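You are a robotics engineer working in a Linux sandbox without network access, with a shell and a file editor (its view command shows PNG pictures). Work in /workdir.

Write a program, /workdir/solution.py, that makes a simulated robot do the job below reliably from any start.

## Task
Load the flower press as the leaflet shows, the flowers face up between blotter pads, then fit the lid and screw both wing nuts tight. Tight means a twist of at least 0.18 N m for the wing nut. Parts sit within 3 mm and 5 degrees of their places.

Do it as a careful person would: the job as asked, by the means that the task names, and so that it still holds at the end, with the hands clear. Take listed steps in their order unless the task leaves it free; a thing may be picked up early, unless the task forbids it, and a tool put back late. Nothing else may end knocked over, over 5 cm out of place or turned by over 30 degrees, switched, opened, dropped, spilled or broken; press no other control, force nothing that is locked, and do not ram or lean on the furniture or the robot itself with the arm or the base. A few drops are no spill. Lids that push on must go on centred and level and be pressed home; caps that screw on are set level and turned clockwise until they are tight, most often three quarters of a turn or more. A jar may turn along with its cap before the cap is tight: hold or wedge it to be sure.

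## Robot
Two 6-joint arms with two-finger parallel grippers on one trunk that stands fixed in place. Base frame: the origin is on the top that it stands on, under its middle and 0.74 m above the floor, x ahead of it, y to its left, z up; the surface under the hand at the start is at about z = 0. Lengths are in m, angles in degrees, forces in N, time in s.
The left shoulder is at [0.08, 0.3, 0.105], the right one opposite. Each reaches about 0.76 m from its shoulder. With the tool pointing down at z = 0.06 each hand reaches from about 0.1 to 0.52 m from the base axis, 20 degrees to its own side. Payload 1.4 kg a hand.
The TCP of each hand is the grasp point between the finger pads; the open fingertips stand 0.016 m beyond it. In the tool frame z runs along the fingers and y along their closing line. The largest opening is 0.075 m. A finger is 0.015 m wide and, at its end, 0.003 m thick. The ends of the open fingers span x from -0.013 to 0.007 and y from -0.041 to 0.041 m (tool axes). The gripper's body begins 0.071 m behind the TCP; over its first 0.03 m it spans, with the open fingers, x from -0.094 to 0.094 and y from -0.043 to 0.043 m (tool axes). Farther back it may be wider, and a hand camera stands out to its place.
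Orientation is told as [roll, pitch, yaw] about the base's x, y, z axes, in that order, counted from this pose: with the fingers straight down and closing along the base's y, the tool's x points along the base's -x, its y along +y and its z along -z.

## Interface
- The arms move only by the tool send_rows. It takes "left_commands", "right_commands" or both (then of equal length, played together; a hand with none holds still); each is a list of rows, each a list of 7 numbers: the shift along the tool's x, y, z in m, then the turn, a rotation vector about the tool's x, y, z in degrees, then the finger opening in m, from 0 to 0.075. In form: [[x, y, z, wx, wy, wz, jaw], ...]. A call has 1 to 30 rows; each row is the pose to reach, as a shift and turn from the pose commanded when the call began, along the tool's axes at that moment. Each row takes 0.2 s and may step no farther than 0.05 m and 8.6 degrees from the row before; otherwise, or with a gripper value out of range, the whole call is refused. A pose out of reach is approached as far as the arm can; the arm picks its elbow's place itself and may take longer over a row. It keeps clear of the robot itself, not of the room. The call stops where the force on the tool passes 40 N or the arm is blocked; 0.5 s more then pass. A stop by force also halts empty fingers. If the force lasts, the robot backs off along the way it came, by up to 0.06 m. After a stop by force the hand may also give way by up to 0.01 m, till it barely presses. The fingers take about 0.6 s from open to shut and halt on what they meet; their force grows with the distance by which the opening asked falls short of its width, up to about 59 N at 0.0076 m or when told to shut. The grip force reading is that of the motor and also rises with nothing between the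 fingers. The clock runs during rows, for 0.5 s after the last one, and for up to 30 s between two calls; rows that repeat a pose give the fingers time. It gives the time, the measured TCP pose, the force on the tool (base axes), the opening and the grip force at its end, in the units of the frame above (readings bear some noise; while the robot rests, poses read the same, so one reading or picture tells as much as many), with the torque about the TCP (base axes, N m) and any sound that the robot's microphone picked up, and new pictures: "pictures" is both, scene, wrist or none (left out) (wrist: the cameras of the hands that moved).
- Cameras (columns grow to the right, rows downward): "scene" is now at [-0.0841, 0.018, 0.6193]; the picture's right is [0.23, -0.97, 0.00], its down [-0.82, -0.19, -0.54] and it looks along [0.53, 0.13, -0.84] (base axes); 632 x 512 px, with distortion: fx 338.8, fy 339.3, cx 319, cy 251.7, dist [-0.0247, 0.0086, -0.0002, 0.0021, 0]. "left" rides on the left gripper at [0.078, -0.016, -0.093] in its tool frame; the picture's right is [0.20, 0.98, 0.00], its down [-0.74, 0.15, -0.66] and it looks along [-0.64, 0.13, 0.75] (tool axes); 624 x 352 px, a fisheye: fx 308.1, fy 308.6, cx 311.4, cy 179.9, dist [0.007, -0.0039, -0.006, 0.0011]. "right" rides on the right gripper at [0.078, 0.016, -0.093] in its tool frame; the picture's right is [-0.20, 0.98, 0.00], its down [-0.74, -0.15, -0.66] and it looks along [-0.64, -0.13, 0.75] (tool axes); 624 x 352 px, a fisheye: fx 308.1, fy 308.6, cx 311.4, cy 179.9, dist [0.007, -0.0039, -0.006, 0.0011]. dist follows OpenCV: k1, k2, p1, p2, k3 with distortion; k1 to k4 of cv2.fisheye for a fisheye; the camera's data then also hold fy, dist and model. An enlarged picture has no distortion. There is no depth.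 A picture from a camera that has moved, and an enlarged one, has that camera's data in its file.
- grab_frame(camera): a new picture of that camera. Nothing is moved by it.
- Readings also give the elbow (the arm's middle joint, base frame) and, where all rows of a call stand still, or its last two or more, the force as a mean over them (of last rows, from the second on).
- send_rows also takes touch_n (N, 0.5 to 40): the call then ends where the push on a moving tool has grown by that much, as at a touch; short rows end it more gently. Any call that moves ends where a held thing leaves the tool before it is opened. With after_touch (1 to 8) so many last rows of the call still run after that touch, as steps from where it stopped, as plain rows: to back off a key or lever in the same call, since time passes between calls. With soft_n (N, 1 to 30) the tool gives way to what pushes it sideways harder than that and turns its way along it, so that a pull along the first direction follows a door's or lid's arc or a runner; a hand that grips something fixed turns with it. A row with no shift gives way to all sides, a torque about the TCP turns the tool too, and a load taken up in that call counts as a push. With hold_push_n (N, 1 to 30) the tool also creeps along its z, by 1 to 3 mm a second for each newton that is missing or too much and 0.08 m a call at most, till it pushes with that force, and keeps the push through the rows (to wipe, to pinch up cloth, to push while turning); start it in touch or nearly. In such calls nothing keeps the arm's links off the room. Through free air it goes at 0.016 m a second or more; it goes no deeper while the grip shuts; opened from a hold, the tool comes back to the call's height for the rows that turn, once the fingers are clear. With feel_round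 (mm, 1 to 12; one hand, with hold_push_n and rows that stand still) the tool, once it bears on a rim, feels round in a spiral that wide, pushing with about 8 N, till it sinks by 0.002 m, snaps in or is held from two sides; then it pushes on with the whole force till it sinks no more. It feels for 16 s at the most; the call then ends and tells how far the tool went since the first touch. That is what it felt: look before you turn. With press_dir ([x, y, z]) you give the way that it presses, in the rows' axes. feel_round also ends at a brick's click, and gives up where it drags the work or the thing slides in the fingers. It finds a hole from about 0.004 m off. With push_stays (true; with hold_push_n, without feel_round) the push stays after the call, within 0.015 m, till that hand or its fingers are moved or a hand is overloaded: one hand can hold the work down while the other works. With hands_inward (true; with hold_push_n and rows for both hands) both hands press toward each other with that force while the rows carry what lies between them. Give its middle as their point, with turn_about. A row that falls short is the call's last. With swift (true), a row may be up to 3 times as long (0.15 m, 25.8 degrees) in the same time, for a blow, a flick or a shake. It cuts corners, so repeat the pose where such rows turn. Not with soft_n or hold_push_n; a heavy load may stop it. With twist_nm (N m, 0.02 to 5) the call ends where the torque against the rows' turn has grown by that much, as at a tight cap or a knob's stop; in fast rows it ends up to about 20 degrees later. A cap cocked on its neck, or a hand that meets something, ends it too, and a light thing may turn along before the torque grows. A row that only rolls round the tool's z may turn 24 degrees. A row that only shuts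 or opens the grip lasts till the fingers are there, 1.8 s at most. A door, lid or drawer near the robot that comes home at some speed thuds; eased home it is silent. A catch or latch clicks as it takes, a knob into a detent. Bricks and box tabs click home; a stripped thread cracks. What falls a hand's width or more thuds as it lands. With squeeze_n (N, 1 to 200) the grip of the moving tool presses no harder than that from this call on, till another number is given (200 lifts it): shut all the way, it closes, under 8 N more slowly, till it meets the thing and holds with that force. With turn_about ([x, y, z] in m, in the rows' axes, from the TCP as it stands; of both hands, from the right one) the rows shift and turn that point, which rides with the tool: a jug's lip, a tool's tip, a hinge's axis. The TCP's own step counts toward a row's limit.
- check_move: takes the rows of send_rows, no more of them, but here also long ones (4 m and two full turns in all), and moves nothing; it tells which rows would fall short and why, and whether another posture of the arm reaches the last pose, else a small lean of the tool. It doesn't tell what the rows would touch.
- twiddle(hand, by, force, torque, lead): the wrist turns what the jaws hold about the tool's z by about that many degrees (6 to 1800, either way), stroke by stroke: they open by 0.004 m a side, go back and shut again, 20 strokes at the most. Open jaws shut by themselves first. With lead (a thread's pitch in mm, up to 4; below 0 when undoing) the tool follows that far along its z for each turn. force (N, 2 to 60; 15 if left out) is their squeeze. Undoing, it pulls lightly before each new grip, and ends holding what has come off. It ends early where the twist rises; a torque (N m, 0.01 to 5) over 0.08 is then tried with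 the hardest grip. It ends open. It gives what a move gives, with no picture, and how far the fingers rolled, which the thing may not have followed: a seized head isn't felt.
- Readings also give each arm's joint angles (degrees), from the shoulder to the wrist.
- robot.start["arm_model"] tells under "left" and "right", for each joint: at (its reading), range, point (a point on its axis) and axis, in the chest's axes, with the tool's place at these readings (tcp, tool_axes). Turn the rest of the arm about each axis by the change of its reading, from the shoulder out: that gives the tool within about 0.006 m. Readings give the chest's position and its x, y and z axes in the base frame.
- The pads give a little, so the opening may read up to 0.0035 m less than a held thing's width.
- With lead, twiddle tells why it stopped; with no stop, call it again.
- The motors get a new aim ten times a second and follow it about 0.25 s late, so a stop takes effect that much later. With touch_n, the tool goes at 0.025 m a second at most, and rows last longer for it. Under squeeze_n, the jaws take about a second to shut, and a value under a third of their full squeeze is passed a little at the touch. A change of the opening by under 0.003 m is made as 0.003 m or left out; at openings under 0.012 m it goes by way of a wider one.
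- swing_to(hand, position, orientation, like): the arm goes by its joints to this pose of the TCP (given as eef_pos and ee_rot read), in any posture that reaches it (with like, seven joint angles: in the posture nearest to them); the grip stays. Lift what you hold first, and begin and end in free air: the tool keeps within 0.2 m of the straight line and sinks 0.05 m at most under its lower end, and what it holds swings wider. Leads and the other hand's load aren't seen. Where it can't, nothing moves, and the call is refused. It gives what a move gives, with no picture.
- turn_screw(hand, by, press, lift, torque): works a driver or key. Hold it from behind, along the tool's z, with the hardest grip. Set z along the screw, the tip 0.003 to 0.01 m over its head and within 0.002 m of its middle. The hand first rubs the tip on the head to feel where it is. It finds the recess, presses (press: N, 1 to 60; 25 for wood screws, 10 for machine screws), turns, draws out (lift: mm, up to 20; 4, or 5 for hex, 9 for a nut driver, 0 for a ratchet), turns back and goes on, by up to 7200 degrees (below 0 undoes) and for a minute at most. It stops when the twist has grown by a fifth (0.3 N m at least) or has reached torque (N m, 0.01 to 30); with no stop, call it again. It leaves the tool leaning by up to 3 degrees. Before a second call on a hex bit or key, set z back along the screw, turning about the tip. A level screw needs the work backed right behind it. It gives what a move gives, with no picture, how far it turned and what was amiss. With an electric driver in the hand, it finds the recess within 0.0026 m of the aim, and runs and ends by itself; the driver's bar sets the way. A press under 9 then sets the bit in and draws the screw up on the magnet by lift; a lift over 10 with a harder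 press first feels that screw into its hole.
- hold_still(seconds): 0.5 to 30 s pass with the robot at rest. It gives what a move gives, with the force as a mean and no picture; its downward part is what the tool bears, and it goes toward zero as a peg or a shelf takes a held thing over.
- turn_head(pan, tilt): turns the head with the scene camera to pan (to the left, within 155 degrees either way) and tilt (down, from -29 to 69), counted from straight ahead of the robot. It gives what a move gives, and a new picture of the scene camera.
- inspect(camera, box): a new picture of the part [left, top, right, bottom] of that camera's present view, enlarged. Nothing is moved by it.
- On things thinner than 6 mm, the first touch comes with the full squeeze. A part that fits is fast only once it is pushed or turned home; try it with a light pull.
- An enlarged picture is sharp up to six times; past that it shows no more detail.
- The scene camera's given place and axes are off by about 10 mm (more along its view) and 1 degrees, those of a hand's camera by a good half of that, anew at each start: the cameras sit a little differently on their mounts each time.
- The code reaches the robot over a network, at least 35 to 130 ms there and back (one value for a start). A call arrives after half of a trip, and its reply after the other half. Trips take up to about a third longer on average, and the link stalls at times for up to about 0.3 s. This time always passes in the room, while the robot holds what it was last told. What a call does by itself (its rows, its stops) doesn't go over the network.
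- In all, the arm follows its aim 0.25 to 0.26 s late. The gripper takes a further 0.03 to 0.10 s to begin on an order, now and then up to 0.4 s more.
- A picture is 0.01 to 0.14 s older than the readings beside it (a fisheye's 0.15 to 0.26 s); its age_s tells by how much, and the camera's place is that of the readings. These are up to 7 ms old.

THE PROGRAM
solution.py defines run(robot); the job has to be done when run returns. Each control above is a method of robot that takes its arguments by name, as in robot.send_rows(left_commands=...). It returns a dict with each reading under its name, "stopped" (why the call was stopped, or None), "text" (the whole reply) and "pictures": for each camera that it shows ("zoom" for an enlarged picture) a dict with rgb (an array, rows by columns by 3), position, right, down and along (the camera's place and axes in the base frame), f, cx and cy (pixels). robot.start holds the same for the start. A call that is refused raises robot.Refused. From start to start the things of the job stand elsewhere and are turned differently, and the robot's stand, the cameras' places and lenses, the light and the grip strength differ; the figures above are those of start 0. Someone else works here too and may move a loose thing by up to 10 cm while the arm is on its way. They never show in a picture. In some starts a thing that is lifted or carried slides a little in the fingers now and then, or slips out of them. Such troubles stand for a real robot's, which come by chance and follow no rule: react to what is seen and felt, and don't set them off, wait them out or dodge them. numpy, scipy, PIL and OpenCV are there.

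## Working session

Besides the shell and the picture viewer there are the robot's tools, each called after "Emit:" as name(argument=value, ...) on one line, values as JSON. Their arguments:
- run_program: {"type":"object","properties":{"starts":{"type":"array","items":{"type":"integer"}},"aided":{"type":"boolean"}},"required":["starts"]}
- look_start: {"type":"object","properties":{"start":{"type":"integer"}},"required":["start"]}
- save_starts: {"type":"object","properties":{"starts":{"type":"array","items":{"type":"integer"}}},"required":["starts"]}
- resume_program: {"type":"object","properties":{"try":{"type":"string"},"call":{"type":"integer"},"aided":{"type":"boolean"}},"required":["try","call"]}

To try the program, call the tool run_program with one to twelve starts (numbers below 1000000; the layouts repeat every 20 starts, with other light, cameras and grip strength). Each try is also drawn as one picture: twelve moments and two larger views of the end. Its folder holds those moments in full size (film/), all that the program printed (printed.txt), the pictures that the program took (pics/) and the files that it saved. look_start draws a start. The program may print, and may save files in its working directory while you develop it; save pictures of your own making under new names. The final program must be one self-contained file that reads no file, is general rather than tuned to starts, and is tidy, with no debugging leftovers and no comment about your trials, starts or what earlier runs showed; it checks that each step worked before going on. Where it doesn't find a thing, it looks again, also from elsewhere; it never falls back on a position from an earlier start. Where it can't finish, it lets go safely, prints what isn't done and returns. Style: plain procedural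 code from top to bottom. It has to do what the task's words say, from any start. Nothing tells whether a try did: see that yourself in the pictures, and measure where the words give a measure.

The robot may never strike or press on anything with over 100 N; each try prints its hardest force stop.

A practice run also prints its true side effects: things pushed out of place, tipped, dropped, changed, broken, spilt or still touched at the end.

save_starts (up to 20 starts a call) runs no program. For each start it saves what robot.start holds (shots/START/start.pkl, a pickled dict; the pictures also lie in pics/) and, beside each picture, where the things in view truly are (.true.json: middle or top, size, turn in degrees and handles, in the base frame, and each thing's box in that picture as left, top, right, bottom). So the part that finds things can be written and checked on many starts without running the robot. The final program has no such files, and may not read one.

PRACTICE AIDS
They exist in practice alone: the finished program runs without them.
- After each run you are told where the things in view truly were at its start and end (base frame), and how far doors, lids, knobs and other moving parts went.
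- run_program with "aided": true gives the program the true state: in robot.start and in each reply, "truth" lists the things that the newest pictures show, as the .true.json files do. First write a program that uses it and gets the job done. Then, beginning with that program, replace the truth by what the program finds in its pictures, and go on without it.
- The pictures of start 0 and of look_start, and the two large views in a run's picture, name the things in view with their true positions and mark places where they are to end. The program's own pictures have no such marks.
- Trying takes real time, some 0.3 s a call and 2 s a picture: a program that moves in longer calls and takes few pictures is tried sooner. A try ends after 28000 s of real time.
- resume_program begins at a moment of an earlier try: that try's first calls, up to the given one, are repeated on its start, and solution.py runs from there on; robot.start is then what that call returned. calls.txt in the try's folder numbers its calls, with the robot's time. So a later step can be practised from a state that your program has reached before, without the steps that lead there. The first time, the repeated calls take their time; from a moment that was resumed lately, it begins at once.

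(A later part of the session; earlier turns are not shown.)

```bash
cd /workdir; diff -ru src_050 src; cat src/80_nuts.py
```

```text
diff -ru src_050/80_nuts.py src/80_nuts.py
--- src_050/80_nuts.py	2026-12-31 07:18:29.604972760 +0000
+++ src/80_nuts.py	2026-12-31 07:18:29.628292517 +0000
@@ -126,6 +126,31 @@
     return CHAMFER * np.clip(1 - (offset - CLEARANCE) / (BOLT_R - BOLT_END_R), 0, 1)
 
 
+def lid_came_along(before, after, low, high):
+    """Tells from two views whether the lid followed a nut from one pose to another, or stayed behind."""
+    for view, T in ((before, low), (after, high)):
+        for part in nut_parts():
+            hide(view, apply(T, part), 10)
+    lid = ground_grid(low[:3, 3], 0.028, 0.028, stack_top(), 0.0005)
+    looks = [(view, project(view, points))
+             for view, points in ((before, lid), (after, lid), (after, apply(high @ inverse(low), lid)))]
+    first, stayed, came = (sample(cv2.GaussianBlur(view.red, (0, 0), 3), pixels) for view, pixels in looks)
+    clear = np.prod([sample(view.clear, pixels) for view, pixels in looks], 0)
+    dbg("   pull came %.2f stayed %.2f" % (np.sum(clear * (first - came) ** 2), np.sum(clear * (first - stayed) ** 2)))
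+    return np.sum(clear * (first - came) ** 2) < np.sum(clear * (first - stayed) ** 2)
+
+
+def is_fast(view, hold):
+    """Tries with a light pull whether the held nut has caught the thread, and if so lowers it again."""
+    arm, low = job.left, tool(job.left)
+    move(arm, [raised(low, 0.005)], 0.002)
+    high = tool(arm) @ hold
+    fast = lid_came_along(view, nut_view(arm, high[:3, 3]), low @ hold, high)
+    if fast:
+        move(arm, [low], 0.002)
+    return fast
+
+
 def set_nut_on(side, hold):
     """Lowers the held nut on to a bolt till it finds the thread; gives its pose in the hand.
 
@@ -157,11 +182,12 @@
         move(arm, [raised(tool(arm), -0.007)], 0.002)
         low = tool(arm)
         dbg("sunk", mm((low @ hold)[:3, 3] - tip), "aim", mm(aim - tip), arm.reply["left_contact_force"])
-        fit = fit_nut(nut_view(arm, tip), low @ hold, NUT_HELD)
+        view = nut_view(arm, tip)
+        fit = fit_nut(view, low @ hold, NUT_HELD)
         hold = inverse(low) @ fit.T if fit.cover > 0.8 else hold
         off = (low @ hold)[:3, 3] - tip
         dbg("   seen %.2f" % fit.cover, mm(off))
-        if off[2] < -CHAMFER - 0.0004 and arm.width > 0.008:
+        if arm.width > 0.008 and off[2] < -CHAMFER - 0.0002 and (off[2] < -CHAMFER - 0.0012 or is_fast(view, hold)):
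             return hold
         offset = np.linalg.norm((shifts - off)[..., :2], axis=-1)
         belief *= 0.05 + np.exp(-0.5 * ((off[2] + sinking(offset)) / 0.0006) ** 2)
diff -ru src_050/90_run.py src/90_run.py
--- src_050/90_run.py	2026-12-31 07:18:29.604248400 +0000
+++ src/90_run.py	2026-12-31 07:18:29.629140118 +0000
@@ -21,6 +21,24 @@
     take_stock()
 
 
+def look_from_side():
+    """Rests the right hand low and well clear of the press, and gives its view in between the pads."""
+    arm = job.right
+    place = np.r_[arm.points[0][:2] + (0.15, 0.24), 0.11]
+    goal = pose(hand_axes(np.arctan2(*(job.press[:2, 3] - place[:2])[::-1]), 48 * DEG), place)
+    park(job.left)
+    travel(arm, goal, step=0.03, exact=True)
+    arm.parked = True
+    return hand_view(arm, apply(job.press, box_corners(0.13, 0.06, -0.015, 0.085)))
+
+
+def check_flowers(view):
+    """Makes sure that no flower shows outside the stack."""
+    hide(view, apply(job.press, box_corners(0.105, 0.02, job.stack, job.stack + 0.02)))
+    if any(spots(view, colour, job.press[:3, 3], (0.12, 0.12), BOARD_TOP + 0.005, 0.017, 0.5) for colour in LAYERS):
+        raise Trouble("a flower has come out of the press")
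+
+
 def check_press():
     """Makes sure that the lid lies level on the full stack, with a nut down on each end and no flower outside."""
     view = look_at_press()
@@ -31,9 +49,8 @@
     dbg("end lid %.2f" % fit.share, mm(gap(fit.T, raised(job.press, job.stack))))
     if fit.share < 0.6 or tilt(fit.T) > 4 * DEG:
         raise Trouble("the lid does not lie level")
-    hide(view, apply(job.press, box_corners(0.105, 0.02, job.stack, job.stack + 0.02)))
-    if any(spots(view, colour, job.press[:3, 3], (0.12, 0.12), BOARD_TOP + 0.005, 0.017, 0.5) for colour in LAYERS):
-        raise Trouble("a flower has come out of the press")
+    check_flowers(view)
+    check_flowers(look_from_side())
 
 
 def withdraw():
# ---------------------------------------------------------------- wing nuts

PITCH, BOLT_END_R, CHAMFER, CLEARANCE = 0.001, 0.002, 0.0018, 0.00045
NUT_LEAN, FLAT = 12 * DEG, 22.5 * DEG
NUT_TILTS = np.array([0, 90, 121]) * DEG
NUT_LOOSE = (0.006, 0.006, 0.003, 5 * DEG, 5 * DEG, 15 * DEG)
STANDING = (0.006, 0.006, 0.0003, 1 * DEG, 1 * DEG, 15 * DEG)
NUT_HELD = (0.002, 0.002, 0.001, 4 * DEG, 4 * DEG, 4 * DEG)
THREADED = (0.004, 0.004, 0.0005, 1 * DEG, 1 * DEG, 15 * DEG)
STIFFNESS = 80.0
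BEARERS = np.array([False, True, True, False, False, False])
# The wrist's reading at the twist asked for, its own friction included.
TIGHT = 0.18 + 0.12


def nut_view(arm, place):
    return hand_view(arm, box_corners(0.03, 0.03, -0.015, 0.022) + place)


def see_nut(view, T, spread, **options):
    fit = fit_nut(view, T, spread, **options)
    keep("nut", view, T0=T, T=fit.T)
    dbg("nut %.2f %.2f" % (fit.cover, fit.snug), mm(gap(fit.T, T)), mm(fit.T[:3, 3]), "yaw %.0f" % (heading(fit.T) / DEG))
    if fit.cover < 0.8 or fit.snug < 0.6:
        raise Mishap("the nut is not where it was")
    return fit.T


def see_loose_nut(arm, place):
    """Fits a nut that stands, or lies on its side, near a place."""
    view, floors = nut_view(arm, place), (BOARD_TOP, 0.0)
    near = spots(view, "brass", place, (0.025, 0.025), place[2] + 0.007, 0.009, 0.2)
    place = np.r_[near[0].p[:2], place[2]] if near else place
    T = see_nut(view, pose(p=place), NUT_LOOSE, floors=floors, tilts=NUT_TILTS)
    z = min(floors, key=lambda z: abs(z - T[2, 3]))
    if T[2, 2] > np.cos(5 * DEG) and abs(z - T[2, 3]) < 0.004:
        T = see_nut(view, level(*T[:2, 3], z, heading(T)), STANDING)
    return T


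def is_lying(T):
    return T[2, 2] < 0.7


def nut_grip(arm, nut, T):
    """The way in which a hand takes a nut: best by its hub; a lying one by its wing tips, with a far lean."""
    if is_lying(T):
        place, back = apply(T, 0.0145 * UP), np.arctan2(-T[1, 2], -T[0, 2])
        tip_z = apply(T, np.vstack(nut_parts()))[:, 2].min() + 0.0008
        ways = [(back, SCOOP_LEAN, 0), (back + np.pi, -0.85 * SCOOP_LEAN, 0.5)]
    else:
        place, tip_z = T[:3, 3], T[2, 3] + 0.0015
        ways = [(heading(T) + quarter * 90 * DEG, lean, 2 * (quarter % 2) + 3 * abs(lean - NUT_LEAN))
                for quarter in range(4) for lean in np.arange(0, 25, 4) * DEG]
    points, options = obstacles(nut), []
    for yaw, lean, cost in ways:
        grip = hand_over(place, tip_z, yaw, lean)
        cost += 0.1 * abs(wrap(yaw - azimuth(arm, place))) + 2 * (arm is job.right) + 0.6 * failures_at(place, arm.name)
        options.append(Bag(T=grip, arm=arm, cost=cost + crowding(arm, grip, NUT_JAW, points)))
    return first_in_reach(arm, options, 4 * DEG)


def take_nut(nut):
    """Picks up a nut; gives the hand that holds it and its pose in that hand."""
    T, arm = level(*nut.p[:2], BOARD_TOP, azimuth(job.left, nut.p)), None
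    for looks in range(5):
        grips = [nut_grip(hand, nut, T) for hand in job.arms]
        grip = min(filter(None, grips), key=lambda grip: grip.cost, default=None)
        if grip is None:
            raise Mishap("the nut lies out of reach")
        if grip.arm is arm and (looks == 4 or np.linalg.norm(gap(grip.T, tool(arm))[3:]) < 12 * DEG):
            break
        arm = grip.arm
        park(job.right if arm is job.left else job.left)
        travel(arm, above(arm, grip.T, 0.03), None if apart(tool(arm)[:3, 3], nut.p) > 0.05 else 0.08,
               exact=True, jaw=NUT_JAW)
        T = see_loose_nut(arm, np.r_[T[:2, 3], BOARD_TOP])
    dbg("grip", arm.name, "cost %.1f lean %.0f" % (grip.cost, tilt(grip.T) / DEG))
    approach(arm, grip.T, 0.0008, 0.014)
    grip_nut(arm)
    forget(nut)
    return arm, nut_in_hand(arm, T)


def grip_nut(arm):
    width = set_jaw(arm, 0.0, squeeze_n=200)
    dbg("width", width)
    if min(abs(width - 2 * HUB_R + 0.001), abs(width - 0.0322)) > 0.0025:
        raise Mishap("the nut was not gripped")


def nut_in_hand(arm, T):
    """The pose in the hand of a nut that the fingers have centred."""
    hold = inverse(tool(arm)) @ T
    hold[1, 3] = 0
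    return hold


def turned(T, place, angle):
    """The pose turned about the upright through a place."""
    R = spin(angle * UP)
    return pose(R @ T[:3, :3], place + R @ (T[:3, 3] - place))


def arc(T, place, angle, drift=np.zeros(3), step=7 * DEG):
    """Poses that turn the tool about the upright through a place, which drifts meanwhile."""
    count = int(abs(angle) / step) + 1
    return [nudged(turned(T, place, share * angle), np.r_[share * drift, 0, 0, 0])
            for share in np.arange(1, count + 1) / count]


def see_bolt(view, tip):
    """Where the tip of a bolt truly is, by its steel against the lid; None if it does not show."""
    away = unit((tip - view.T[:3, 3]) * [1, 1, 0])
    end = oval((0, 0, 0), BOLT_END_R, BOLT_END_R, 30, RED_ENDS, True)
    edges = [straight(-0.007 * UP, -0.002 * UP, side * np.cross(away, UP), RED_ENDS, 0.0005, -BOLT_R)
             for side in (-1, 1)]
    fit = fit_shape(view, pose(p=tip), np.vstack(edges + [end[unit(end[:, :3]) @ away > 0.6]]),
                    (0.003, 0.003, 1e-5, 1e-3, 1e-3, 1e-3), WIDE_SEARCH)
    dbg("bolt %.2f" % fit.share, fit.count, mm(fit.T[:3, 3] - tip))
    return fit.T[:3, 3] if fit.share > 0.6 and fit.count > 17 else None


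def sinking(offset):
    """How far a nut that is off the middle of a bolt sinks before it rests on the chamfer."""
    return CHAMFER * np.clip(1 - (offset - CLEARANCE) / (BOLT_R - BOLT_END_R), 0, 1)


def lid_came_along(before, after, low, high):
    """Tells from two views whether the lid followed a nut from one pose to another, or stayed behind."""
    for view, T in ((before, low), (after, high)):
        for part in nut_parts():
            hide(view, apply(T, part), 10)
    lid = ground_grid(low[:3, 3], 0.028, 0.028, stack_top(), 0.0005)
    looks = [(view, project(view, points))
             for view, points in ((before, lid), (after, lid), (after, apply(high @ inverse(low), lid)))]
    first, stayed, came = (sample(cv2.GaussianBlur(view.red, (0, 0), 3), pixels) for view, pixels in looks)
    clear = np.prod([sample(view.clear, pixels) for view, pixels in looks], 0)
    dbg("   pull came %.2f stayed %.2f" % (np.sum(clear * (first - came) ** 2), np.sum(clear * (first - stayed) ** 2)))
    return np.sum(clear * (first - came) ** 2) < np.sum(clear * (first - stayed) ** 2)


def is_fast(view, hold):
    """Tries with a light pull whether the held nut has caught the thread, and if so lowers it again."""
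    arm, low = job.left, tool(job.left)
    move(arm, [raised(low, 0.005)], 0.002)
    high = tool(arm) @ hold
    fast = lid_came_along(view, nut_view(arm, high[:3, 3]), low @ hold, high)
    if fast:
        move(arm, [low], 0.002)
    return fast


def set_nut_on(side, hold):
    """Lowers the held nut on to a bolt till it finds the thread; gives its pose in the hand.

    The depth at which a try ends tells how far off it was, and so where to aim next.
    """
    arm, tip = job.left, bolt_tip(side)

    def over(place, turn):
        T = pose(p=place + 0.0012 * UP) @ inverse(hold)
        return turned(T, place, azimuth(arm, tip) + turn - facing(T))

    turn = next((turn for turn in np.arange(90, 0, -10) * DEG
                 if reach(arm, raised(over(tip, turn), 0.014), 4 * DEG) is not None), 0)
    travel(arm, above(arm, over(tip, turn), 0.013), step=0.025, exact=True)
    shifts = ground_grid((0, 0), 0.0025, 0.0025, 0, 0.0001)
    belief, low, off = np.exp(-0.5 * (shifts ** 2).sum(-1) / 0.0006 ** 2), None, np.zeros(3)
    for _ in range(12):
        view = nut_view(arm, (tool(arm) @ hold)[:3, 3])
        hold, seen = inverse(tool(arm)) @ see_nut(view, tool(arm) @ hold, NUT_HELD), see_bolt(view, tip)
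        if seen is None and low is None:
            raise Mishap("the bolt is not where it was")
        if seen is None and off[2] < -0.7 * CHAMFER:
            # The bolt has come up with the nut, which had caught the thread after all.
            move(arm, [low], 0.003)
            return hold
        tip = tip if seen is None else seen
        aim = tip + shifts.reshape(-1, 3)[cv2.GaussianBlur(belief, (0, 0), 3).argmax()]
        approach(arm, over(aim, turn), 0.0004, 0.009, hold[:3, 3], 0.005)
        move(arm, [raised(tool(arm), -0.007)], 0.002)
        low = tool(arm)
        dbg("sunk", mm((low @ hold)[:3, 3] - tip), "aim", mm(aim - tip), arm.reply["left_contact_force"])
        view = nut_view(arm, tip)
        fit = fit_nut(view, low @ hold, NUT_HELD)
        hold = inverse(low) @ fit.T if fit.cover > 0.8 else hold
        off = (low @ hold)[:3, 3] - tip
        dbg("   seen %.2f" % fit.cover, mm(off))
        if arm.width > 0.008 and off[2] < -CHAMFER - 0.0002 and (off[2] < -CHAMFER - 0.0012 or is_fast(view, hold)):
            return hold
        offset = np.linalg.norm((shifts - off)[..., :2], axis=-1)
        belief *= 0.05 + np.exp(-0.5 * ((off[2] + sinking(offset)) / 0.0006) ** 2)
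        belief *= 0.1 + ramp(offset, 0.0002, 0.0007)
        move(arm, [raised(low, 0.008), above(arm, over(tip, turn), 0.013)], 0.004, exact=True)
    raise Mishap("the nut would not go on to its bolt")


def start_nut(side):
    """Fetches a nut and starts it on a bolt, or first stands it where the left hand can take its hub."""
    nut = find_thing("nut")
    try:
        arm, hold = take_nut(nut)
        if is_lying(tool(arm) @ hold):
            tip_over(arm, -1.3 * SCOOP_LEAN * np.sign(lean_of(tool(arm))), 0.016)
        elif arm is job.right or arm.width > 0.02:
            twist, way = heading(tool(arm) @ hold) - facing(tool(arm)), azimuth(job.left, next(free_places())[0])
            put_aside(arm, lambda yaw: abs(wrap(yaw + twist - way, np.pi)))
        else:
            hold = set_nut_on(side, hold)
            T = tool(arm) @ hold
            job.nuts_on[side] = Bag(T=T, home=T[:3, 3], z=T[2, 3], heights=T[2:3, 3], grip_z=0.0025, stiff=False,
                                    tight=False, missed=0)
            return hold
    except Mishap as mishap:
        dbg("MISHAP", mishap)
        job.failures += [(nut.p, arm.name) for arm in job.arms if not arm.parked]
        forget(nut)
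        for arm in job.arms:
            if not arm.parked:
                put_aside(arm)
    return None


def bearing_down(arm, force):
    """By how much shoulder and elbow must be commanded on for the hand to press down with a force."""
    T, places, axes = chain(arm, posture(arm))
    torque = -force * BEARERS * jacobian(T[:3, 3], places, axes)[2]
    return torque / STIFFNESS + lag_along(arm, np.sign(torque))


def turn_nut(nut, hold, lowest):
    """Turns the held nut clockwise as far as the arm can, down to a height at most, and lets it go.

    Once the nut is on the lid the hand bears down, so that the press does not turn along.
    """
    arm, close = job.left, nut.z < stack_top() + (0.003 if nut.stiff else 0.0005)
    T, place = tool(arm), (tool(arm) @ hold)[:3, 3]
    angle = min(wrap(facing(T) - azimuth(arm, place)) + 90 * DEG, 2 * np.pi * (nut.z - lowest) / PITCH)
    angle = max(angle, 25 * DEG)
    while angle > 0 and reach(arm, turned(T, place, -angle), 3 * DEG) is None:
        angle -= 3 * DEG
    drift = np.r_[(nut.home - place)[:2], -0.0005 - PITCH * angle / (2 * np.pi)]
    path = [posture_for(arm, goal) for goal in arc(T, place, -angle, drift, (5 if close else 7) * DEG)]
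    commands, motor, _ = commands_for(arm, path)
    if close:
        down = arm.motor + bearing_down(arm, 7)
        commands = [np.where(BEARERS, down + q - posture(arm), command) for q, command in zip(path, commands)]
        play(arm, [down] * 2)
    free = send(arm, commands + [commands[-1]] * 2 + [motor + lag_along(arm, 0)], twist_nm=0.09)
    dbg("turned", free, "%.0f" % (angle / DEG), "z %.1f" % (nut.z * 1000), arm.width, arm.reply["left_contact_force"], arm.reply["left_wrist_torque"], mm(apply(tool(arm), (0, 0, TIP))))
    nut.stiff = not free
    if nut.stiff:
        arm.command = read_pose(arm.reply, arm.name)
        nut.tight = close and wind_up(hold)
    sunk = PITCH * ((facing(T) - facing(tool(arm)) + 0.5) % (2 * np.pi) - 0.5) / (2 * np.pi)
    nut.z, nut.heights = nut.z - sunk, nut.heights - sunk
    nut.T = level(*(tool(arm) @ hold)[:2, 3], nut.z, heading(tool(arm) @ hold))
    set_jaw(arm, WING_JAW)
    get_in_step(arm)


def wind_up(hold):
    """Bears down and winds the wrist up against the held nut in small steps; tells whether it got tight."""
    arm = job.left
    T, place, q0 = tool(arm), (tool(arm) @ hold)[:3, 3], posture(arm)
    down, lead, twists = arm.motor + bearing_down(arm, 8), 3.5 * DEG, [0.0, 0.0]
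    play(arm, [down] * 3)
    while len(twists) < 16 and twists[-1] < TIGHT + 0.14 and min(twists[-2:]) < TIGHT + 0.03:
        q = reach(arm, turned(T, place, wrap(facing(tool(arm)) - facing(T)) - lead), 1.5 * DEG)
        if q is None:
            break
        play(arm, [down + q - q0] * 4)
        dbg("   push %.1f" % (lead / DEG), "yaw %.1f" % (facing(tool(arm)) / DEG), arm.width, arm.reply["left_contact_force"], arm.reply["left_wrist_torque"], mm(apply(tool(arm), (0, 0, TIP))))
        twists.append(arm.reply["left_wrist_torque"][2])
        lead = min(lead + 0.5 * DEG, 5.5 * DEG)
    play(arm, [arm.motor + lag_along(arm, 0)] * 2)
    return twists[-1] >= TIGHT + 0.14 or min(twists[-2:]) >= TIGHT + 0.03


def grip_for_stroke(nut):
    """The pose, on two flats of the nut's eight-sided hub, from which the hand can turn farthest clockwise."""
    arm, place = job.left, nut.T[:3, 3]
    way, tip_z = azimuth(arm, place), max(nut.z, stack_top() - 0.0015) + nut.grip_z
    turns = wrap(heading(nut.T) + np.array([-FLAT, FLAT]) - way - 15 * DEG, np.pi) + 15 * DEG
    for turn in sorted(turns, reverse=True):
        grip = hand_over(place, tip_z, way + turn, NUT_LEAN)
        if reach(arm, raised(grip, 0.003), 2.5 * DEG) is not None:
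            return grip
    raise Mishap("the nut lies out of reach")


def see_nut_on_bolt(nut, place):
    """Looks at a nut on its bolt. Its height shows by how deep the far rim of the bolt's end lies in the hub."""
    view, rim = nut_view(job.left, place), ring(BOLT_END_R, 0, 60)
    nut.T = see_nut(view, level(*place[:2], nut.z, 0), THREADED, floors=[nut.z])
    rim = rim[rim @ unit((place - view.T[:3, 3]) * [1, 1, 0]) > 0.8 * BOLT_END_R]
    heights = nut.z + np.arange(-0.003, 0.002, 0.00005)
    rims = apply(nut.T, HUB_H * UP) + rim + (BOLT_TOP - HUB_H - heights)[:, None, None] * UP
    edge = gaussian_filter1d(sample(np.log(view.rgb[..., 2]), project(view, rims)).mean(1), 4, order=1)
    dbg("   height %.2f est %.2f edge %.2f" % (1000 * heights[edge.argmax()], 1000 * nut.z, edge.max()))
    if edge.max() > 0.1 and heights[edge.argmax()] > stack_top() + 0.001:
        nut.heights = np.r_[nut.heights[-4:], heights[edge.argmax()]]
        nut.z = np.median(nut.heights)


def grip_on_bolt(nut):
    """Turns the open hand back round a nut and grips its hub; gives the nut's pose in the hand."""
    arm, tips = job.left, pose(p=(0, 0, TIP))
    for looks in range(5):
        place, grip = nut.T[:3, 3], grip_for_stroke(nut)
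        miss = np.abs(gap(grip @ tips, tool(arm) @ tips))
        dbg("   miss", mm(miss), "turn %.0f" % (wrap(facing(grip) - azimuth(arm, place)) / DEG))
        if looks and np.all(miss < np.array([0.002, 0.002, 0.001, 0.05, 0.05, 0.12]) * (0.8 + 0.2 * looks)):
            break
        back = wrap(facing(tool(arm)) - azimuth(arm, place)) - wrap(facing(grip) - azimuth(arm, place))
        move(arm, in_reach(arm, arc(raised(grip, 0.003), place, back))[::-1] + [grip], exact=True, jaw=WING_JAW)
        see_nut_on_bolt(nut, place)
    try:
        grip_nut(arm)
    except Mishap:
        nut.grip_z = max(0.0, nut.grip_z - 0.0008)
        raise
    return nut_in_hand(arm, nut.T)


def go_to_nut(side):
    """Brings the open hand down round a nut that sits on its bolt."""
    arm, nut, tip = job.left, job.nuts_on[side], bolt_tip(side)
    travel(arm, hand_over(tip, nut.z + 0.022, azimuth(arm, tip), NUT_LEAN), exact=True, jaw=WING_JAW)
    try:
        see_nut_on_bolt(nut, tip)
    except Mishap:
        nut.missed += 1
        if nut.missed > 1:
            del job.nuts_on[side]
        raise
    nut.home, nut.missed = nut.T[:3, 3], 0
    move(arm, [hand_over(nut.home, nut.z + 0.007, azimuth(arm, tip), NUT_LEAN)], 0.008)


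def leave_nut(place):
    """Lifts the open hand off a nut, facing outward, as it reaches highest so."""
    arm = job.left
    T = raised(tool(arm), 0.005)
    way = arc(T, place, wrap(azimuth(arm, place) - facing(T)))
    move(arm, in_reach(arm, way) + way_up(arm, way[-1], job.travel_z))


def screw_down(side, z):
    """Works the nut of one bolt down to just under a height, or till it is tight; fetches it first if need be."""
    lowest = z - 0.00035
    for _ in attempts(10, "a wing nut could not be screwed down"):
        try:
            look_at_press()
            if side in job.nuts_on:
                go_to_nut(side)
            else:
                job.wanted["nut"] = 2 - len(job.nuts_on)
                hold = start_nut(side)
                if hold is None:
                    continue
                turn_nut(job.nuts_on[side], hold, lowest)
            nut = job.nuts_on[side]
            for _ in attempts(40, "a wing nut is stuck on its bolt"):
                if nut.tight or nut.z < z:
                    return leave_nut(nut.T[:3, 3])
                turn_nut(nut, grip_on_bolt(nut), lowest)
        except Mishap as mishap:
            dbg("MISHAP", mishap)
            if job.left.jaw == 0:
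                set_jaw(job.left, WING_JAW)
            back_off(job.left)


def add_nuts():
    """Screws both nuts down till they are tight. They go by turns, as a lid that tilts would shift the flowers."""
    job.travel_z, nuts = 0.14, job.nuts_on
    for clearance in (0.0042, 0.0015):
        for side in (1, -1):
            screw_down(side, stack_top() + clearance)
    for _ in attempts(40, "a wing nut turns on without getting tight"):
        loose = sorted((side for side in nuts if not nuts[side].tight), key=lambda side: nuts[side].z)
        if not loose:
            return
        aim = nuts[loose[0]].z - 0.00002 if len(loose) > 1 else nuts[loose[0]].z - 0.0003
        screw_down(loose[-1], aim)
```

```bash
cd /workdir; cmp solution.py tmp/solution_050_final.py && echo "solution.py is identical to the file of run 050"; ls -l --time-style=full-iso solution.py; ls -d runs/* | tail -13; for d in runs/050_*; do echo "$d: $(tr '\n' ' ' < $d/printed.txt)"; done
```

```text
solution.py is identical to the file of run 050
-rw-r--r-- 1 agent agent 111237 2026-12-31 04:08:30.188622398 +0000 solution.py
runs/049_start83
runs/050_start84
runs/050_start85
runs/050_start86
runs/050_start87
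runs/050_start88
runs/050_start89
runs/050_start90
runs/050_start91
runs/050_start92
runs/050_start93
runs/050_start94
runs/050_start95
runs/050_start84: The press is loaded and both wing nuts are tight. 
runs/050_start85: Stopped: a wing nut could not be screwed down. Not done: the wing nuts, the last check. The right hand could not be taken all the way aside. 
runs/050_start86: The press is loaded and both wing nuts are tight. 
runs/050_start87: The press is loaded and both wing nuts are tight. 
runs/050_start88: The press is loaded and both wing nuts are tight. 
runs/050_start89: The press is loaded and both wing nuts are tight. 
runs/050_start90: The press is loaded and both wing nuts are tight. 
runs/050_start91: The press is loaded and both wing nuts are tight. 
runs/050_start92: The press is loaded and both wing nuts are tight. 
runs/050_start93: The press is loaded and both wing nuts are tight. 
runs/050_start94: The press is loaded and both wing nuts are tight. 
runs/050_start95: The press is loaded and both wing nuts are tight. 
```

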